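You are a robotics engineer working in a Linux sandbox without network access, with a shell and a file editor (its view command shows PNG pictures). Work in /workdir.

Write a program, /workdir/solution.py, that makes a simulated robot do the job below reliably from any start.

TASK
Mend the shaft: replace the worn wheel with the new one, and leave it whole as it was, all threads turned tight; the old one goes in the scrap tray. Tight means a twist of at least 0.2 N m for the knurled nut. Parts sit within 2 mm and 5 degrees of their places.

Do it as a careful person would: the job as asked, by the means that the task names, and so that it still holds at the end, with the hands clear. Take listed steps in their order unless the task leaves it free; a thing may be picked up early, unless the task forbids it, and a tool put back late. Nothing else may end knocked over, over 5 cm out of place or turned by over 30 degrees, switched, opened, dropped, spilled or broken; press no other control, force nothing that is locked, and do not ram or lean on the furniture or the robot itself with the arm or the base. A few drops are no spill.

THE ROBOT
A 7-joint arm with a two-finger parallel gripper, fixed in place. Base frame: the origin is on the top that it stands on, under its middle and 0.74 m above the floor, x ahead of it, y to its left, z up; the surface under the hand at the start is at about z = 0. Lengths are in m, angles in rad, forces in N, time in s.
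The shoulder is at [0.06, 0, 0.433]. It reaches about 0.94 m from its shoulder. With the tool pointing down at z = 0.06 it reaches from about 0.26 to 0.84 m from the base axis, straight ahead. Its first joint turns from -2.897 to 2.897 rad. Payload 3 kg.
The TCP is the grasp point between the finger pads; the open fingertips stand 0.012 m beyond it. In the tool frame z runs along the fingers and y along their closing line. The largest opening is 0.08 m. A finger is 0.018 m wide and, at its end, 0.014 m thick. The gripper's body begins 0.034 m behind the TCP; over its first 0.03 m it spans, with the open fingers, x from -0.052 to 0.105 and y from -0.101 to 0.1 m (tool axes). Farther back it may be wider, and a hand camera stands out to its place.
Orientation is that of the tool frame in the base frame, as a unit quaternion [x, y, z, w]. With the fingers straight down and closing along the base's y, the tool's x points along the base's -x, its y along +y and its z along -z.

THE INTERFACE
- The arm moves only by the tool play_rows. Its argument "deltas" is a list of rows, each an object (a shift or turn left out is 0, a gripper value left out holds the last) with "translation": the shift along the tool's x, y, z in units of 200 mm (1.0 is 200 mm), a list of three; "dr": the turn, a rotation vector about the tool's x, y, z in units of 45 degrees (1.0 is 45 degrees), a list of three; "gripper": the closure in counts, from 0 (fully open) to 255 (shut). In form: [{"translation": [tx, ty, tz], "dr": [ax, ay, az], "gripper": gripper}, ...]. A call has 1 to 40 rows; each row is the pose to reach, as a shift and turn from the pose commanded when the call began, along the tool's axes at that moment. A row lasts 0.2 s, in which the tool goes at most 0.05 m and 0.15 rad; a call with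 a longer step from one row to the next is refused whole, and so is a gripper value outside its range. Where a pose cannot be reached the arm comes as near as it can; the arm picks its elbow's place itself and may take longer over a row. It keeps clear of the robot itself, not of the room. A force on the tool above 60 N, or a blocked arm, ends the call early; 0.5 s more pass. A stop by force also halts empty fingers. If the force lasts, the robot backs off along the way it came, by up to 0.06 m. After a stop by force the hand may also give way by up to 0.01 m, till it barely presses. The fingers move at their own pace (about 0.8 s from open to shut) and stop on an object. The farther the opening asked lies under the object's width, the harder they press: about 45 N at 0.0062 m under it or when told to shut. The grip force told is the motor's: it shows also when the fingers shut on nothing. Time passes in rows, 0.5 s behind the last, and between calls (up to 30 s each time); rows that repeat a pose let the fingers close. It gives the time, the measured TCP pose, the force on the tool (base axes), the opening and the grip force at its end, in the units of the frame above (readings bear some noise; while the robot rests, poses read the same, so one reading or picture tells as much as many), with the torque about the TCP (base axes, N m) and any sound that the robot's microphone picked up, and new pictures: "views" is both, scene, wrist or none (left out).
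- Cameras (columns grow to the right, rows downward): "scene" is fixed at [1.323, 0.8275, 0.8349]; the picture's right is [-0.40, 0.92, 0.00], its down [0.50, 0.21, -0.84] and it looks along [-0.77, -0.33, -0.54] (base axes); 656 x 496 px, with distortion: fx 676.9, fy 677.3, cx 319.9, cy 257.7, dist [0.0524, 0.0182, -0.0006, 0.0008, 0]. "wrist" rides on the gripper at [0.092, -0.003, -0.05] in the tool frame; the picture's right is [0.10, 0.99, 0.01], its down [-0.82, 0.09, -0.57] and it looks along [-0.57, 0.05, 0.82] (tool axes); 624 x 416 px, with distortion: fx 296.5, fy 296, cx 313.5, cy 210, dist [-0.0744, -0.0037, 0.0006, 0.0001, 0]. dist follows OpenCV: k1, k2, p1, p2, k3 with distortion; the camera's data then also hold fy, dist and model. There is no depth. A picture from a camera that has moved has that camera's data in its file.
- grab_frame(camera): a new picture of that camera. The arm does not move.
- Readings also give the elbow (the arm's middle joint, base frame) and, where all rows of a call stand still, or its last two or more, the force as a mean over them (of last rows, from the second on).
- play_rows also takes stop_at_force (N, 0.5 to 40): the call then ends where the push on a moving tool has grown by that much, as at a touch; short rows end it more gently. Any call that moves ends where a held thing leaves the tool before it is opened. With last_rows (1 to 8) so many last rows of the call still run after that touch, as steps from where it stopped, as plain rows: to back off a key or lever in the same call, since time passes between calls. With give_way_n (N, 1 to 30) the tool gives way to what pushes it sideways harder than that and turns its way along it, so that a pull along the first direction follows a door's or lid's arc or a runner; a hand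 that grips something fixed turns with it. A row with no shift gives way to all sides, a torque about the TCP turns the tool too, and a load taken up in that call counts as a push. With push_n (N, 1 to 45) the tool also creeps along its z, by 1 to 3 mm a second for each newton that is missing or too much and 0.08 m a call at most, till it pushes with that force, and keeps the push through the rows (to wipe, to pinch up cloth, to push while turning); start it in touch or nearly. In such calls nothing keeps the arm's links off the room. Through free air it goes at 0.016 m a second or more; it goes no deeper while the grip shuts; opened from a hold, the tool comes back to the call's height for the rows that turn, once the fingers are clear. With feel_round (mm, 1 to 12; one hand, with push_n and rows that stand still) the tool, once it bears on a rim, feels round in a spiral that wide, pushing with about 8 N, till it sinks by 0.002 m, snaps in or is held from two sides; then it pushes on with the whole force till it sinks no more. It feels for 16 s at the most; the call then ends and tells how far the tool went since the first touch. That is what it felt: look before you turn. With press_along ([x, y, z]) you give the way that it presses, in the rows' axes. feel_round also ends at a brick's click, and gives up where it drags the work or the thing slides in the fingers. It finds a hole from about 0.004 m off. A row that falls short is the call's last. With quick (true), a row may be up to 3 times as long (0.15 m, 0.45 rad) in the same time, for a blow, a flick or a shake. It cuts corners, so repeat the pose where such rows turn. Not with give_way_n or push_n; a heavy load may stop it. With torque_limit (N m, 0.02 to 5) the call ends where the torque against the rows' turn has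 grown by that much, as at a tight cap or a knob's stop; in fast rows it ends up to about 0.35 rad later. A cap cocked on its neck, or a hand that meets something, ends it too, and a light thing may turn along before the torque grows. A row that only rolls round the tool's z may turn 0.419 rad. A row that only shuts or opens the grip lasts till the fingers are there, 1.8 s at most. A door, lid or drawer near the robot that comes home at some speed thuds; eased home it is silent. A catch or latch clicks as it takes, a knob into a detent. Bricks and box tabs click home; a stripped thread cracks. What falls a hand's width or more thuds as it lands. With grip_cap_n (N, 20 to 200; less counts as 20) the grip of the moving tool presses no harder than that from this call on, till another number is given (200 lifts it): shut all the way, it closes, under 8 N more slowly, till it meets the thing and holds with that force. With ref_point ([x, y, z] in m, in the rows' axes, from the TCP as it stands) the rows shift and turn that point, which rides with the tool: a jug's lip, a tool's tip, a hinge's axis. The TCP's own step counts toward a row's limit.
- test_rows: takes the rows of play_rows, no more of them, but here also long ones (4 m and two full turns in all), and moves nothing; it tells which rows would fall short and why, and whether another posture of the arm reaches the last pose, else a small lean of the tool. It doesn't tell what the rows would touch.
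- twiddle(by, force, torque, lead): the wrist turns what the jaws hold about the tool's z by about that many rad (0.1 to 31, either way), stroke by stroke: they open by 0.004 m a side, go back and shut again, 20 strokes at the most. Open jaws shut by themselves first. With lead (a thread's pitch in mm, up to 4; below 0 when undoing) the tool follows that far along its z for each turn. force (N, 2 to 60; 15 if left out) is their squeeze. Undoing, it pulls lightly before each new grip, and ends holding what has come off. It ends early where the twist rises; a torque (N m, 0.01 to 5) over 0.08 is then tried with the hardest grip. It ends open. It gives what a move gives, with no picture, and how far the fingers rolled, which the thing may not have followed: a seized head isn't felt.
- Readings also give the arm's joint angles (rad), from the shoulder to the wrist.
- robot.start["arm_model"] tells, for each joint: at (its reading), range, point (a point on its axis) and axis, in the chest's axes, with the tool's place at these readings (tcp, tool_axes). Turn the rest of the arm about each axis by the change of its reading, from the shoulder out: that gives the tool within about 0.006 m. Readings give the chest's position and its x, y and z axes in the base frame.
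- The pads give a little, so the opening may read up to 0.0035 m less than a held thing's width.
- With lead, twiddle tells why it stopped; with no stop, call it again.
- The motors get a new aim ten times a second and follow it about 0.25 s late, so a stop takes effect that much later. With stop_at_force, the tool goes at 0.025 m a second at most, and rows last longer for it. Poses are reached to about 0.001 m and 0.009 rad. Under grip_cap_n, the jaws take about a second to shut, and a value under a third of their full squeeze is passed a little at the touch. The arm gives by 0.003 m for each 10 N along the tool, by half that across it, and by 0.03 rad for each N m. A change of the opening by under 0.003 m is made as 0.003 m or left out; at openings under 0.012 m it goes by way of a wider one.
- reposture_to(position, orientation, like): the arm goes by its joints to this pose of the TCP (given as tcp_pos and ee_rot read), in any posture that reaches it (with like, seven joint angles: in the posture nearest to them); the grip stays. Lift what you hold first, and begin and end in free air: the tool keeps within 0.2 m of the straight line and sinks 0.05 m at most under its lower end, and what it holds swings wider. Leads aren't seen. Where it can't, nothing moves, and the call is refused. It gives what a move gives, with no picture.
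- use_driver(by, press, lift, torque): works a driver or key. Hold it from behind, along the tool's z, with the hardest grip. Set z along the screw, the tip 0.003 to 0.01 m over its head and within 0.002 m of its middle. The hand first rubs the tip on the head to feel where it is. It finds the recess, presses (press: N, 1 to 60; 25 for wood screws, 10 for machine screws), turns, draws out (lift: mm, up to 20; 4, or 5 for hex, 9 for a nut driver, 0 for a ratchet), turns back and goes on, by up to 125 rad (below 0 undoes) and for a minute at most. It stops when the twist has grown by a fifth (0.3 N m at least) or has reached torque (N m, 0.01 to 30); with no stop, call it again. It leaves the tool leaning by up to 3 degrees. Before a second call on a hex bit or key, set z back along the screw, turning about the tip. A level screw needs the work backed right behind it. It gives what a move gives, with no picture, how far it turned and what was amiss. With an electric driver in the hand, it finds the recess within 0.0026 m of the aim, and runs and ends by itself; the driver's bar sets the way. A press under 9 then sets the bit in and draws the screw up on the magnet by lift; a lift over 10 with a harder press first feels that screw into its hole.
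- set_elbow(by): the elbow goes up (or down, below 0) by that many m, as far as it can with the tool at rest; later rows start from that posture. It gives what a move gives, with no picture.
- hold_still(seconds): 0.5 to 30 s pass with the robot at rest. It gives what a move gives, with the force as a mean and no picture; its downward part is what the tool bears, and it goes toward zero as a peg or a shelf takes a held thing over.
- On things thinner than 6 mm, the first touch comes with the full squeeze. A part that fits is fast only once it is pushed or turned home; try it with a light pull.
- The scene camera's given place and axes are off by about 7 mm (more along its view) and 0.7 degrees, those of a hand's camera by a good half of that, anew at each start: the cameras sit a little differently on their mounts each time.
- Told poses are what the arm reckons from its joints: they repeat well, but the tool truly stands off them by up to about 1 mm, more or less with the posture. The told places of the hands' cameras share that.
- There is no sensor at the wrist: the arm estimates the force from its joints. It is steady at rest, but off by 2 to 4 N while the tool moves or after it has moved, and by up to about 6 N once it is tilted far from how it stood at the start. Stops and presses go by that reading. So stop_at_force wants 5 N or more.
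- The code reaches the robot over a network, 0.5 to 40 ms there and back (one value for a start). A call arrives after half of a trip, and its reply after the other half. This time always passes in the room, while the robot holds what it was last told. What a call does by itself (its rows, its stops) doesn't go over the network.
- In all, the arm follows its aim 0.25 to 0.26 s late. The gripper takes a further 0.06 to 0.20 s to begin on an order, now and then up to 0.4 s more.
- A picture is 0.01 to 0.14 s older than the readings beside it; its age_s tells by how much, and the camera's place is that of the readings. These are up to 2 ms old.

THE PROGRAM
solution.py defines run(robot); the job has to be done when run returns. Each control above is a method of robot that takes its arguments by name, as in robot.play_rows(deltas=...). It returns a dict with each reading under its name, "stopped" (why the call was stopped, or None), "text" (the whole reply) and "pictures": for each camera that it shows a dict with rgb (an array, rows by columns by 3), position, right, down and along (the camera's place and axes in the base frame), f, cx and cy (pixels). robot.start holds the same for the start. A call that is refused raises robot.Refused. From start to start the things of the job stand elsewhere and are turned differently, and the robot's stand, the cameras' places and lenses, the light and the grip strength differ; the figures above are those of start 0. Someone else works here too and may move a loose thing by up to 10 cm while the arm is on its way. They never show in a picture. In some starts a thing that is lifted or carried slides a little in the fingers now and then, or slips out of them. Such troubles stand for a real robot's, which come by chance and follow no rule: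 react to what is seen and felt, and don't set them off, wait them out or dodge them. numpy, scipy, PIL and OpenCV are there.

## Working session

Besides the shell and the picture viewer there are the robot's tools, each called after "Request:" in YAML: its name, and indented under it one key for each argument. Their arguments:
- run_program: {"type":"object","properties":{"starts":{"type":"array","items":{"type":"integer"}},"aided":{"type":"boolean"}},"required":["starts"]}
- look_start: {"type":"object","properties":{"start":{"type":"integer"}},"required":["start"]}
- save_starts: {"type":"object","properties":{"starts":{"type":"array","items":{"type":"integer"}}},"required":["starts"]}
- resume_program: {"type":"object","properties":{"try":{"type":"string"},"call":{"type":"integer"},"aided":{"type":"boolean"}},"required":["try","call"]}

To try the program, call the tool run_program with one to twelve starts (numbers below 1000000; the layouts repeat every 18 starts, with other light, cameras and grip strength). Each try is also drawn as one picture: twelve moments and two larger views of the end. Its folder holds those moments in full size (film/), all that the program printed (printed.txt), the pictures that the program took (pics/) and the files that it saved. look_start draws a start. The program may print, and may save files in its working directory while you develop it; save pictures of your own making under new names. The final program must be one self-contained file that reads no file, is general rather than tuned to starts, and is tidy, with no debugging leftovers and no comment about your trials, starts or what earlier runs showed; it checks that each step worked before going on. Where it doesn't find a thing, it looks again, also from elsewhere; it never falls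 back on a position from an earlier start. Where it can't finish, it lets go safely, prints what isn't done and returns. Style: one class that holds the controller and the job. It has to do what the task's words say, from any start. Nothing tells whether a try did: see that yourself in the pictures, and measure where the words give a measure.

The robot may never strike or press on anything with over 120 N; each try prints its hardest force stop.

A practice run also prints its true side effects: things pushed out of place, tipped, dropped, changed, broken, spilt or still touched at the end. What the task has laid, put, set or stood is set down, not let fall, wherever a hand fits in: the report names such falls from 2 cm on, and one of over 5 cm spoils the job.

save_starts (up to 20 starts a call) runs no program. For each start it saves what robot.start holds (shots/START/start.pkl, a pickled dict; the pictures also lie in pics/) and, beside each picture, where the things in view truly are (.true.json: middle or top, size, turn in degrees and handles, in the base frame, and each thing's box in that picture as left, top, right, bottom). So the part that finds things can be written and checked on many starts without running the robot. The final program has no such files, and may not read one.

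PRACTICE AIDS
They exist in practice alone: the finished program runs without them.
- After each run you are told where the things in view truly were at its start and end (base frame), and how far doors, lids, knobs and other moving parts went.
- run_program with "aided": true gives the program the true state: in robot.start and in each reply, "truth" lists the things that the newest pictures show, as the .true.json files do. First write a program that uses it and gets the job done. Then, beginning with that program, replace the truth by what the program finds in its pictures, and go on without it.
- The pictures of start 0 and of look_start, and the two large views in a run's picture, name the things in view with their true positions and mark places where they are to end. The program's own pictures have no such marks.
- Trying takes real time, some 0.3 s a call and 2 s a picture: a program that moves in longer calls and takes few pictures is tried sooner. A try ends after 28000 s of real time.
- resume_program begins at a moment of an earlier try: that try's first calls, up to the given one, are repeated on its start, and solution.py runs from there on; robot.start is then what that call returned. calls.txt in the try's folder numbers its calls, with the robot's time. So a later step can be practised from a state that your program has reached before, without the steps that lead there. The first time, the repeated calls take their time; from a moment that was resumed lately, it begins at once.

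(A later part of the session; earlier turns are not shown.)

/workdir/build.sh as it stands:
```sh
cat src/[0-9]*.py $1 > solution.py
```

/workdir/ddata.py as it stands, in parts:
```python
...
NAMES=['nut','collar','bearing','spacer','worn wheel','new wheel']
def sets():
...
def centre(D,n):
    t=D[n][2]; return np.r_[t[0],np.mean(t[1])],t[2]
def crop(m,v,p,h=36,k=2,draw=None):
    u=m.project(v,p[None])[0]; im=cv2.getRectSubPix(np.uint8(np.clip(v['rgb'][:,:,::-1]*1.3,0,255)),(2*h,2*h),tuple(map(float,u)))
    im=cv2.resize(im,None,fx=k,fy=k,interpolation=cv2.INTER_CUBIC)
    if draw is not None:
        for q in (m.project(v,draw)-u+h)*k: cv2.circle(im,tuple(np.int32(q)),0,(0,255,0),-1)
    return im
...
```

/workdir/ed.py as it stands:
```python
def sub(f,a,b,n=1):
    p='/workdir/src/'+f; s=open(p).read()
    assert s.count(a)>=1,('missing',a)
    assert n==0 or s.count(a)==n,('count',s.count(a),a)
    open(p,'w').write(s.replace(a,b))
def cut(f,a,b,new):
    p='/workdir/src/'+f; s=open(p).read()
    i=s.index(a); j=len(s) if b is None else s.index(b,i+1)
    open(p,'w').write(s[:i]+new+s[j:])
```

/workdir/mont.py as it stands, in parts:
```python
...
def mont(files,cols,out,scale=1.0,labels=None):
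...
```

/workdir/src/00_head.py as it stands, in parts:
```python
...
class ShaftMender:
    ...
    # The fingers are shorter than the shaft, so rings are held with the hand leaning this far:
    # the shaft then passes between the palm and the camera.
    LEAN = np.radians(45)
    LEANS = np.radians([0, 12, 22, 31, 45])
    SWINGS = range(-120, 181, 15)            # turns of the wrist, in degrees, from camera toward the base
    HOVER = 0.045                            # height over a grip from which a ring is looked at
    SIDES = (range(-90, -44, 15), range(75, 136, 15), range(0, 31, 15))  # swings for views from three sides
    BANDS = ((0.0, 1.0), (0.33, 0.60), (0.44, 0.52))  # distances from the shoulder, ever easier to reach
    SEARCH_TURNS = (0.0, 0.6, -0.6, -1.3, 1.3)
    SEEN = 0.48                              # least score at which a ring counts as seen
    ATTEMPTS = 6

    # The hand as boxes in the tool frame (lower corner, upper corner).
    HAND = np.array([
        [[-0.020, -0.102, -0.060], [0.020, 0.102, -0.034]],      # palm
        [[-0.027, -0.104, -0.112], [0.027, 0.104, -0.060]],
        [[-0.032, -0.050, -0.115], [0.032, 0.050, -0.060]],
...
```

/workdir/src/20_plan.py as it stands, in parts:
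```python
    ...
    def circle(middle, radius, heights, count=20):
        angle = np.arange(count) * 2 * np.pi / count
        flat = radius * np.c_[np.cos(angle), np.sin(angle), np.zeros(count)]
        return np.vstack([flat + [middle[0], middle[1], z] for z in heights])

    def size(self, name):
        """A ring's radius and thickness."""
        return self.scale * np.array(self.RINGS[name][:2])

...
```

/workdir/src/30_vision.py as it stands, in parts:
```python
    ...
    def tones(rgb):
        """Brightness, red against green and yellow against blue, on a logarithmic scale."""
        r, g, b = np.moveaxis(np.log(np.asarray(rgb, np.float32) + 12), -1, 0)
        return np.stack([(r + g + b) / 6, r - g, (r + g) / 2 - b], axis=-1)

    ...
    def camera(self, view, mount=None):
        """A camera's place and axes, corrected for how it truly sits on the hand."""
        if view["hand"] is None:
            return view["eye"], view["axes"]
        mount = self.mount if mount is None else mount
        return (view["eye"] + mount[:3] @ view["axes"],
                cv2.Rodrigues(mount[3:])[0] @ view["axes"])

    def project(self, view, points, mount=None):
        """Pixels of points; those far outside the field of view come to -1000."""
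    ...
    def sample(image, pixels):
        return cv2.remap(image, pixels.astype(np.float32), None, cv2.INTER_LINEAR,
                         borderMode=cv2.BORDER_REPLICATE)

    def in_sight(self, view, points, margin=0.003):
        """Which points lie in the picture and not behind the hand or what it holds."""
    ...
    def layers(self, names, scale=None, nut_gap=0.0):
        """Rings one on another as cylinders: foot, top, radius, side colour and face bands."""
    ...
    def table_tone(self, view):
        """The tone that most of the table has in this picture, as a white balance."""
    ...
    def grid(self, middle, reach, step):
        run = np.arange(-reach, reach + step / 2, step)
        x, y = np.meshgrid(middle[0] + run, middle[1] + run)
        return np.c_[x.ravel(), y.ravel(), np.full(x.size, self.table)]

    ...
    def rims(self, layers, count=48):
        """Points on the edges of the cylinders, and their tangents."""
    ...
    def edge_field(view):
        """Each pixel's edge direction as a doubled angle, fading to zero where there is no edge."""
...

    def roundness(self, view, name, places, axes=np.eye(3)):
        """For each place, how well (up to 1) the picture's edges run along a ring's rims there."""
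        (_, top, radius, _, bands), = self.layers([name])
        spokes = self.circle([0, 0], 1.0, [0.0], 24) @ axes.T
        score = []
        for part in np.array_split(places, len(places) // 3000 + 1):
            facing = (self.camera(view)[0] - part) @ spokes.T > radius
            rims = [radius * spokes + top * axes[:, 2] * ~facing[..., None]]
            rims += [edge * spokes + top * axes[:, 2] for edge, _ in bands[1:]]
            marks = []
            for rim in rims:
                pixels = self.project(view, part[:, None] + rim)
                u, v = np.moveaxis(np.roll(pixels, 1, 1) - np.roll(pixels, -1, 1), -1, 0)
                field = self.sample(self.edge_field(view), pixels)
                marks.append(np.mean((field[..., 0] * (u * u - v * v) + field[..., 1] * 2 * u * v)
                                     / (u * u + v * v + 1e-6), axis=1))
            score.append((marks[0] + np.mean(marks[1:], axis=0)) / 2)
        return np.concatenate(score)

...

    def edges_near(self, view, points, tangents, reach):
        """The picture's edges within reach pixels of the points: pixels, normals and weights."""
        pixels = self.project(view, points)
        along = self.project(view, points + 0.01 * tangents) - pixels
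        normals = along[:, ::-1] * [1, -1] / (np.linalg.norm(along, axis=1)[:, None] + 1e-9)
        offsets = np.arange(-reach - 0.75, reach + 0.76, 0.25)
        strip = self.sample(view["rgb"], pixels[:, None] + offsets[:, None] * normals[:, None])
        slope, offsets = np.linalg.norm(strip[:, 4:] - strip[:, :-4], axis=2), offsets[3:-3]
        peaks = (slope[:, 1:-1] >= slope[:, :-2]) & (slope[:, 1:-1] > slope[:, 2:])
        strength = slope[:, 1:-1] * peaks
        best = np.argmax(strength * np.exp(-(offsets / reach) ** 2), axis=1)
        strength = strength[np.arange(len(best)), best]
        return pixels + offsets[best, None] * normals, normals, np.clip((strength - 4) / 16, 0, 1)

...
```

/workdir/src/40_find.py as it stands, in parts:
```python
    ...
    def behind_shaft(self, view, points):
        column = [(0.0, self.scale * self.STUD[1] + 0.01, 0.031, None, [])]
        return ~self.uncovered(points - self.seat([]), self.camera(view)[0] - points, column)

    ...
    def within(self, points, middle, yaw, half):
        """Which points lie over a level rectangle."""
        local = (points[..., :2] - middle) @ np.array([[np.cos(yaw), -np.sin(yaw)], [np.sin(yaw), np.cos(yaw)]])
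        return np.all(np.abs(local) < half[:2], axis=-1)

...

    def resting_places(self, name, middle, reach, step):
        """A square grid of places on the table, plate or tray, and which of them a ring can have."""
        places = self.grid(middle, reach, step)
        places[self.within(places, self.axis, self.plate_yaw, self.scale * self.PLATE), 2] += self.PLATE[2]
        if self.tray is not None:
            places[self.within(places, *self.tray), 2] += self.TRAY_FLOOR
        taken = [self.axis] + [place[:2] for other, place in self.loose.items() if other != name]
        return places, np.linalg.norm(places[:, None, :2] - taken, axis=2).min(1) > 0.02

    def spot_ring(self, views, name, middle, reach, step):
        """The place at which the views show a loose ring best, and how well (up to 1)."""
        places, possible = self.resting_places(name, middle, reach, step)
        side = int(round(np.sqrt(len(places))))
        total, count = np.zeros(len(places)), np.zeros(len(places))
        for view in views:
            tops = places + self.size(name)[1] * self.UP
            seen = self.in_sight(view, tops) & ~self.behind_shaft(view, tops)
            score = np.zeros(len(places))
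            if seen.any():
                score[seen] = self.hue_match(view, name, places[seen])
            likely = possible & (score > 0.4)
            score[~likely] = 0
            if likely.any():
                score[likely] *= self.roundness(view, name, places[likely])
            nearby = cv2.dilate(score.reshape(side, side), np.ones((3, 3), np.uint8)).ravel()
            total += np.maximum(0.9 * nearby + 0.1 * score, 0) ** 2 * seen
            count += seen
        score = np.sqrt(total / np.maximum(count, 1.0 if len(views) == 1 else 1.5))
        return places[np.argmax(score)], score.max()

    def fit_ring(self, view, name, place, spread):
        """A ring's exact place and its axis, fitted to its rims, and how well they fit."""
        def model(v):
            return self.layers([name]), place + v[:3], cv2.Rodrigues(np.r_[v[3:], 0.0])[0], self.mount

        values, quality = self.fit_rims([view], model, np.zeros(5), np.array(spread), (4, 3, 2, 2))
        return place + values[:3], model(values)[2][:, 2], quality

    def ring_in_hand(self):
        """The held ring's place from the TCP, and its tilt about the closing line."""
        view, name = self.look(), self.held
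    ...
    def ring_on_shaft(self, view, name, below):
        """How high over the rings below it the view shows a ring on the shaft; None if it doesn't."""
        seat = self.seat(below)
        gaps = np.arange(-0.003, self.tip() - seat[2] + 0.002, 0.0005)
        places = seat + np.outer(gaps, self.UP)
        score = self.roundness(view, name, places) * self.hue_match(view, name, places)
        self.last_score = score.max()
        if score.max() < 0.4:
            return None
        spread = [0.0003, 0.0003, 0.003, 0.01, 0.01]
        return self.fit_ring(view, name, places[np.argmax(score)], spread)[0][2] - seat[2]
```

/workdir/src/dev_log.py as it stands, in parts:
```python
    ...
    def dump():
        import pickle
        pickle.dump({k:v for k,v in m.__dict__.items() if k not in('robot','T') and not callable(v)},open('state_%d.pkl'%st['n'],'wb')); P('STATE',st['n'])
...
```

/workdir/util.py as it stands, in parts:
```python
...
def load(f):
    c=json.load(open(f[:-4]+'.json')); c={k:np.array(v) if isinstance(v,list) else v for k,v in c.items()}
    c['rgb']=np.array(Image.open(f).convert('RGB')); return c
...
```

View /workdir/v/a.png

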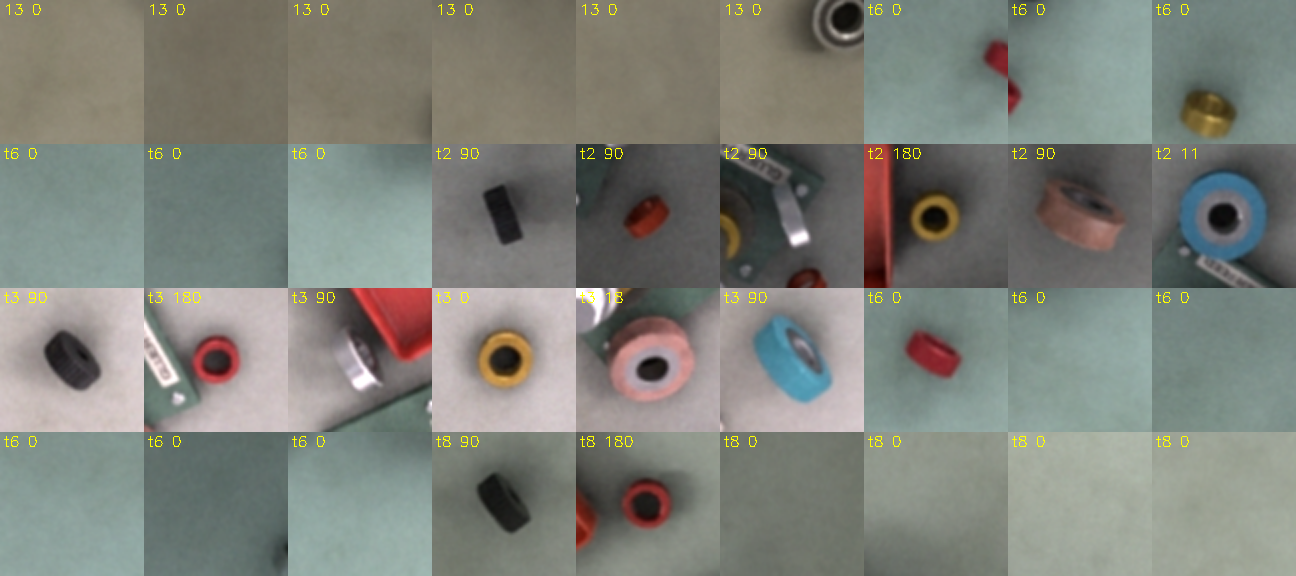

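```bash
cd /workdir && python3 - <<'E'
from ed import *
cut('30_vision.py','    def roundness','    def edges_near','''    def facing(self, view, name, poses):
        """For each pose: the middle of the ring's face toward the camera, the way through it, and spokes.

        A pose is a place and, for a ring that is not level, the yaw toward which it tilts and the tilt.
        """
        axes = Rotation.from_euler("ZY", poses[:, 3:] if poses.shape[1] > 3 else [[0, 0]]).as_matrix()
        half = self.size(name)[1] / 2
        middles = poses[:, :3] + half * self.UP
        side = np.sign(((self.camera(view)[0] - middles) * axes[..., 2]).sum(1, keepdims=True))
        out = half * side * axes[..., 2]
        return (middles + out)[:, None], -2 * out[:, None], self.circle([0, 0], 1.0, [0.0], 24) @ axes.swapaxes(1, 2)

    def roundness(self, view, name, poses):
        """For each pose, how well (up to 1) the picture's edges run along a ring's rims."""
        (_, top, radius, _, bands), = self.layers([name])
        face, through, spokes = self.facing(view, name, poses)
        toward = self.camera(view)[0] - face
        near = (toward * spokes).sum(2, keepdims=True) > radius
        marks = []
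        for rim in [radius * spokes + through * near] + [edge * spokes for edge, _ in bands[1:]]:
            pixels = self.project(view, face + rim)
            u, v = np.moveaxis(np.roll(pixels, 1, 1) - np.roll(pixels, -1, 1), -1, 0)
            field = self.sample(self.edge_field(view), pixels)
            length = np.hypot(u, v) + 1e-3
            marks.append(((field[..., 0] * (u * u - v * v) + field[..., 1] * 2 * u * v) / length).sum(1)
                         / length.sum(1))
        shown = np.minimum(np.abs((toward * through).sum(2) / np.linalg.norm(toward, axis=2))[:, 0] / top / 0.5, 1)
        return (marks[0] + shown * np.mean(marks[1:], axis=0)) / (1 + shown)

    def hue_match(self, view, name, poses):
        """For each pose, how near (up to 1) the picture's colour is to that of the ring's face."""
        (_, _, radius, side, bands), = self.layers([name])
        face, _, spokes = self.facing(view, name, poses)
        band = self.project(view, face + (radius + bands[1][0]) / 2 * spokes[:, ::2])
        wanted = self.tones(self.COLOURS[side]) - self.tones(self.COLOURS["table"])
        seen = np.median(self.sample(view["tones"], band), axis=1)
        miss = np.linalg.norm((seen - self.table_tone(view) - wanted)[:, 1:], axis=1)
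        return 1 / (1 + (miss / (0.2 + 0.4 * np.linalg.norm(wanted[1:]))) ** 4)

    def ring_score(self, view, name, poses):
        """For each pose, how well (up to 1) the picture shows the ring there."""
        scores = []
        for part in np.array_split(poses, len(poses) // 4000 + 1):
            score = self.hue_match(view, name, part)
            score[score < 0.4] = 0
            if score.any():
                score[score > 0] *= self.roundness(view, name, part[score > 0])
            scores.append(np.maximum(score, 0))
        return np.concatenate(scores)

''')
cut('40_find.py','    def resting_places','    def fit_ring','''    def resting_places(self, name, middle, reach, step):
        """A square grid of places on the table, plate or tray, and which of them a ring can have."""
        places = self.grid(middle, reach, step)
        places[self.within(places, self.axis, self.plate_yaw, self.scale * self.PLATE), 2] += self.PLATE[2]
        if self.tray is not None:
            places[self.within(places, *self.tray), 2] += self.TRAY_FLOOR
        taken = [self.axis] + [place[:2] for other, place in self.loose.items() if other != name]
        return places, np.linalg.norm(places[:, None, :2] - taken, axis=2).min(1) > 0.02

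    def tilted(self, name, places, slant):
        """The poses of a ring that rests on these places with a slant (yaw and tilt)."""
        radius, thickness = self.size(name)
        rise = radius * np.sin(slant[1]) + thickness / 2 * (np.cos(slant[1]) - 1)
        return np.c_[places + rise * self.UP, np.tile(slant, (len(places), 1))] if slant[1] else places

    def open_to_view(self, view, points):
        """Which points near the table are hidden by neither the hand, the shaft nor the leaflet."""
        if "leaflet" not in view:
            view["leaflet"] = np.zeros(view["rgb"].shape[:2], np.float32)
            pixels = self.project(view, self.leaflet)
            if (pixels[:, 0] > -1000).any():
                cv2.fillConvexPoly(view["leaflet"], cv2.convexHull(np.int32(pixels[pixels[:, 0] > -1000])), 1.0)
        column, row = np.clip(np.int32(self.project(view, points)), 0, np.array(view["rgb"].shape[1::-1]) - 1).T
        return self.in_sight(view, points) & ~self.behind_shaft(view, points) & (view["leaflet"][row, column] == 0)

    def ring_map(self, views, name, middle, reach, step, slants=((0, 0),)):
        """Places round a middle, and how well (up to 1) the views show a loose ring there with any slant."""
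        places, possible = self.resting_places(name, middle, reach, step)
        side = int(round(np.sqrt(len(places))))
        tops = places + self.size(name)[1] * self.UP
        total, count = np.zeros((len(slants), len(places))), np.zeros(len(places))
        for view in views:
            seen = self.open_to_view(view, tops)
            edges = self.sample(self.edge_field(view), self.project(view, tops.reshape(side, side, 3)))
            busy = cv2.blur(np.float32(np.linalg.norm(edges, axis=2) > 0.5), (int(0.06 / step),) * 2).ravel() > 0.03
            chosen = seen & possible & busy
            count += seen
            for k, slant in enumerate(slants if chosen.any() else []):
                score = np.zeros(len(places))
                score[chosen] = self.ring_score(view, name, self.tilted(name, places[chosen], slant))
                nearby = cv2.dilate(score.reshape(side, side), np.ones((3, 3), np.uint8)).ravel()
                total[k] += (0.9 * nearby + 0.1 * score) ** 2 * seen
        return places, np.sqrt(total / np.maximum(count, 1.0 if len(views) == 1 else 1.5))

    def spot_ring(self, views, name, middle, reach, step):
        """The place at which the views best show a loose ring lying flat, and how well (up to 1)."""
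        places, (score,) = self.ring_map(views, name, middle, reach, step)
        return places[np.argmax(score)], score.max()

    def spot_askew(self, views, name, middle, reach):
        """The pose, of any slant, at which near views show a ring best, and how well (up to 1)."""
        places, score = self.ring_map(views, name, middle, reach, 0.003, self.SLANTS)
        poses = np.array([np.r_[self.tilted(name, places[[at]], self.SLANTS[k])[0, :3], self.SLANTS[k]]
                          for k, at in zip(*np.unravel_index(np.argsort(-score, axis=None)[:150], score.shape))])
        chance = np.random.default_rng(0)
        for share in (1.0, 1.0, 0.7, 0.5, 0.3, 0.2):
            tries = np.repeat(poses, 12, axis=0)
            poses = np.vstack([poses, tries + share * chance.normal(size=tries.shape) * [0.002, 0.002, 0.003, 0.2, 0.12]])
            seen = [self.open_to_view(view, poses[:, :3] + self.size(name)[1] * self.UP) for view in views]
            score = sum(self.ring_score(view, name, poses) * shown for view, shown in zip(views, seen))
            score /= np.maximum(np.sum(seen, axis=0), 1.4)
            poses = poses[np.argsort(-score)[:100]]
        return poses[0], score.max()

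''')
sub('00_head.py','''    SEARCH_TURNS =''','''    SLANTS = np.radians([(0, 0)] + [(yaw, 90) for yaw in range(0, 180, 20)]
                        + [(yaw, tilt) for tilt in (22, 45, 68) for yaw in range(0, 360, 30)])
    SEARCH_TURNS =''')
sub('40_find.py','''        score = self.roundness(view, name, places) * self.hue_match(view, name, places)
        self.last_score = score.max()
''','''        score = self.ring_score(view, name, places)
''')
E
sh build.sh; cat > t_ask.py <<'E'
from ddata import *
import time
ims=[];L=[];G={}
for r,m,D in sets():
    for n in NAMES:
        p=m.loose.get(n)
        if p is None: continue
        if n in D and r[-2:] in('t2','t3'): p=centre(D,n)[0]
        k=min((k for k in NAMES if k in D),key=lambda k:np.linalg.norm(D[k][0][:2]-p[:2])); V=D[k][1]; d=np.linalg.norm(D[k][0][:2]-p[:2])
        t=time.time(); pose,sc=m.spot_askew(V,n,p,.06); G[r,n]=(pose,sc)
        print(r[-7:],n,D['kinds'][n],'off %.2f'%d,'sc %.2f'%sc,((pose[:2]-p[:2])*1e3).round(),'z %.3f'%(pose[2]+m.size(n)[1]/2),np.degrees(pose[3:]).round(),'%.0fs'%(time.time()-t))
        f,th,sp=m.facing(V[0],n,pose[None]); R_=m.size(n)[0]
        ims.append(crop(m,V[0],pose[:3],h=32,draw=np.vstack([(f+R_*sp)[0],(f+th+R_*sp)[0]]))); L.append('%.2f'%sc)
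mont(ims,10,'v/a.png',labels=L); pickle.dump(G,open('v/askew.pkl','wb'))
E
python3 t_ask.py
```

```text
start13 nut stand_near off 0.09 sc 0.90 [ 37. -23.] z 0.002 [-6.  4.] 1s
start13 collar stand off 0.01 sc 0.00 [-60. -60.] z 0.002 [0. 0.] 0s
start13 bearing drop off 0.11 sc 0.81 [ 24. -36.] z 0.000 [-14.   7.] 2s
start13 spacer plate_edge off 0.11 sc 0.71 [-6. -0.] z 0.007 [203.  22.] 1s
start13 worn wheel stand_near off 0.11 sc 0.59 [-7. -3.] z 0.020 [125.  87.] 1s
start13 new wheel stand off 0.16 sc 0.54 [-3.  0.] z 0.019 [ 7. 96.] 1s
_start6 nut stand_near off 0.08 sc 0.86 [ 15. -24.] z 0.004 [-6. -3.] 1s
_start6 collar stand off 0.03 sc 0.56 [-22.  -5.] z 0.017 [106.  91.] 0s
_start6 bearing stand_near off 0.08 sc 0.58 [-9.  2.] z 0.020 [99. 93.] 2s
_start6 spacer stand off 0.05 sc 0.33 [-13.   3.] z 0.012 [307.  59.] 1s
_start6 worn wheel drop off 0.23 sc 0.57 [25. 53.] z 0.005 [1. 0.] 1s
_start6 new wheel plate_edge off 0.12 sc 0.80 [2. 3.] z 0.015 [42. 17.] 1s
_start2 nut stand off 0.02 sc 0.73 [-0.  1.] z 0.017 [32. 93.] 1s
_start2 collar stand_near off 0.01 sc 0.46 [-1. -2.] z 0.014 [100.  88.] 1s
_start2 bearing stand_near off 0.03 sc 0.55 [-22.  54.] z 0.021 [217.  76.] 1s
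_start2 spacer drop off 0.02 sc 0.77 [-0. -0.] z 0.006 [89. 11.] 1s
_start2 worn wheel stand off 0.02 sc 0.46 [0. 0.] z 0.025 [40. 90.] 1s
_start2 new wheel plate_edge off 0.02 sc 0.83 [-1.  0.] z 0.013 [27. 12.] 1s
_start3 nut stand off 0.01 sc 0.76 [-0. -0.] z 0.016 [95. 91.] 1s
_start3 collar stand_near off 0.02 sc 0.80 [0. 1.] z 0.003 [-40.   3.] 1s
_start3 bearing drop off 0.01 sc 0.63 [-1. -0.] z 0.020 [84. 91.] 2s
_start3 spacer stand_near off 0.02 sc 0.79 [-0.  1.] z 0.002 [4. 1.] 1s
_start3 worn wheel plate_edge off 0.01 sc 0.54 [ 0. -2.] z 0.016 [ 7. 18.] 1s
_start3 new wheel stand off 0.01 sc 0.61 [0. 0.] z 0.027 [77. 91.] 1s
_start6 nut stand_near off 0.08 sc 0.78 [ 12. -20.] z 0.004 [-13.  -6.] 1s
_start6 collar stand off 0.02 sc 0.55 [-7.  2.] z 0.018 [113.  88.] 0s
_start6 bearing stand_near off 0.08 sc 0.50 [-9. -1.] z 0.017 [122.  93.] 2s
_start6 spacer stand off 0.10 sc 0.29 [-7.  5.] z 0.017 [95. 95.] 0s
_start6 worn wheel drop off 0.20 sc 0.40 [-21. -51.] z 0.020 [ 9. 95.] 1s
_start6 new wheel plate_edge off 0.10 sc 0.87 [2. 3.] z 0.014 [43. 16.] 1s
_start8 nut stand off 0.03 sc 0.74 [-3. -3.] z 0.015 [115.  91.] 1s
_start8 collar drop off 0.05 sc 0.82 [ 8. 31.] z 0.003 [-18.   1.] 1s
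_start8 bearing stand_near off 0.16 sc 0.70 [43. 10.] z 0.003 [-19.   7.] 2s
_start8 spacer stand off 0.12 sc 0.41 [ 3. -3.] z 0.017 [99. 93.] 0s
_start8 worn wheel stand_near off 0.10 sc 0.66 [-4. -0.] z 0.037 [118.  90.] 1s
_start8 new wheel plate_edge off 0.11 sc 0.78 [-0.  4.] z 0.014 [95. 16.] 1s
```

View /workdir/v/a.png

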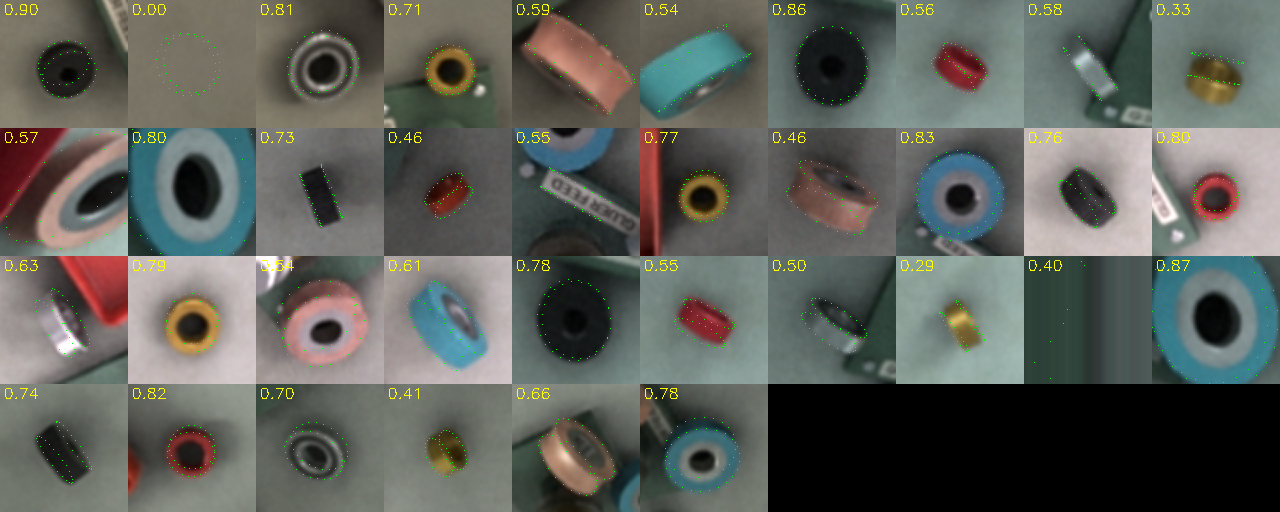

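```bash
cd /workdir && python3 - <<'E'
from ed import *
sub('30_vision.py','''        wanted = self.tones(self.COLOURS[side]) - self.tones(self.COLOURS["table"])
        seen = np.median(self.sample(view["tones"], band), axis=1)
        miss = np.linalg.norm((seen - self.table_tone(view) - wanted)[:, 1:], axis=1)
        return 1 / (1 + (miss / (0.2 + 0.4 * np.linalg.norm(wanted[1:]))) ** 4)
''','''        wanted = (self.tones(self.COLOURS[side]) - self.tones(self.COLOURS["table"]))[1:]
        seen = (np.median(self.sample(view["tones"], band), axis=1) - self.table_tone(view))[:, 1:]
        depth = np.clip(seen @ wanted / (wanted @ wanted), 0.8, 1.3)
        miss = np.linalg.norm(seen - depth[:, None] * wanted, axis=1)
        return 1 / (1 + (miss / (0.2 + 0.3 * np.linalg.norm(wanted))) ** 4)
''')
sub('30_vision.py','''        face, _, spokes = self.facing(view, name, poses)
        band = self.project(view, face + (radius + bands[1][0]) / 2 * spokes[:, ::2])
''','''        face, through, spokes = self.facing(view, name, poses)
        band = self.project(view, face + 0.15 * through + (radius + bands[1][0]) / 2 * spokes[:, ::2])
''')
E
sh build.sh; python3 t_ask.py | awk '{printf "%s %s %s | ", $2,$(NF>0?0:0)==0?"":"", ""; print}' | grep -E "\[ ?-?[0-9]+\. +(8|9|5|6|7)[0-9]\.\]" | cut -d'|' -f2; cat > t_ask2.py <<'E'
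from ddata import *
import time
G=pickle.load(open('v/askew.pkl','rb'))
for r,m,D in sets():
    for n in NAMES:
        if (r,n) in G: m.loose[n]=G[r,n][0][:3]
    if r[-2:]=='t2': m.loose['bearing']=centre(D,'bearing')[0]
    out=[]
    for n in NAMES:
        t=time.time(); P,S=m.ring_map(D['over'],n,m.axis,.5,.003,m.SLANTS[:10]); S=S.max(0)
        near=np.linalg.norm((P-m.loose[n])[:,:2],axis=1)<.03; f=np.argmax(S*~near)
        out.append('%s%s %.2f/%.2f@%.2f %.0fs'%(n[:3],'*' if G[r,n][0][4]>.5 else '',S[near].max(),S[f],np.linalg.norm(P[f,:2]-m.axis),time.time()-t))
    print(r,' | '.join(out))
E
python3 t_ask2.py
```

```text
 start13 worn wheel stand_near off 0.11 sc 0.62 [-6. -5.] z 0.021 [125.  91.] 1s
 start13 new wheel stand off 0.16 sc 0.56 [1. 1.] z 0.020 [11. 90.] 1s
 _start6 collar stand off 0.03 sc 0.79 [-21.  -4.] z 0.014 [111.  91.] 0s
 _start6 bearing stand_near off 0.08 sc 0.58 [-9.  2.] z 0.020 [100.  92.] 2s
 _start6 spacer stand off 0.05 sc 0.57 [-10.  -2.] z 0.016 [117.  89.] 1s
 _start6 worn wheel drop off 0.23 sc 0.61 [25. 52.] z 0.006 [30.  1.] 2s
 _start2 nut stand off 0.02 sc 0.73 [-0.  1.] z 0.018 [30. 91.] 1s
 _start2 collar stand_near off 0.01 sc 0.67 [-1. -0.] z 0.015 [102.  87.] 1s
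 _start2 bearing stand_near off 0.03 sc 0.55 [-20.  54.] z 0.025 [212.  74.] 1s
 _start2 worn wheel stand off 0.02 sc 0.53 [1. 0.] z 0.025 [41. 89.] 1s
 _start3 nut stand off 0.01 sc 0.75 [-1. -1.] z 0.016 [95. 91.] 1s
 _start3 bearing drop off 0.01 sc 0.62 [-1. -0.] z 0.020 [84. 91.] 2s
 _start3 new wheel stand off 0.01 sc 0.70 [1. 0.] z 0.025 [80. 90.] 1s
 _start6 collar stand off 0.02 sc 0.72 [-6.  3.] z 0.014 [109.  89.] 1s
 _start6 bearing stand_near off 0.08 sc 0.50 [-9. -1.] z 0.017 [122.  91.] 2s
 _start6 spacer stand off 0.10 sc 0.51 [-5.  5.] z 0.015 [272.  84.] 0s
 _start6 worn wheel drop off 0.20 sc 0.41 [-18. -53.] z 0.023 [ 8. 96.] 1s
 _start8 nut stand off 0.03 sc 0.74 [-3. -3.] z 0.015 [113.  91.] 1s
 _start8 spacer stand off 0.12 sc 0.60 [ 2. -2.] z 0.017 [99. 91.] 1s
 _start8 worn wheel stand_near off 0.10 sc 0.70 [-4. -0.] z 0.036 [119.  90.] 1s
019_start13 nut 0.83/0.50@0.04 5s | col 0.00/0.69@0.21 2s | bea 0.52/0.57@0.04 6s | spa 0.69/0.00@0.71 2s | wor* 0.58/0.32@0.25 3s | new* 0.54/0.20@0.51 2s
019_start6 nut 0.84/0.53@0.04 5s | col* 0.64/0.49@0.30 2s | bea* 0.53/0.62@0.03 5s | spa* 0.51/0.23@0.58 2s | wor 0.64/0.38@0.64 3s | new 0.69/0.10@0.05 2s
022_start2 nut* 0.67/0.44@0.45 5s | col* 0.57/0.43@0.17 2s | bea* 0.56/0.52@0.04 7s | spa 0.77/0.06@0.30 2s | wor* 0.39/0.33@0.27 3s | new 0.76/0.13@0.10 2s
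022_start3 nut* 0.71/0.53@0.04 5s | col 0.65/0.43@0.17 2s | bea* 0.52/0.59@0.04 7s | spa 0.73/0.01@0.71 2s | wor 0.51/0.34@0.13 3s | new* 0.60/0.25@0.50 2s
022_start6 nut 0.81/0.54@0.04 5s | col* 0.64/0.49@0.30 2s | bea* 0.53/0.62@0.04 6s | spa* 0.38/0.23@0.64 2s | wor* 0.48/0.40@0.66 3s | new 0.66/0.08@0.06 2s
022_start8 nut* 0.72/0.44@0.09 5s | col 0.75/0.42@0.30 2s | bea 0.48/0.53@0.09 6s | spa* 0.37/0.08@0.24 2s | wor* 0.51/0.30@0.31 3s | new 0.71/0.19@0.03 2s
```

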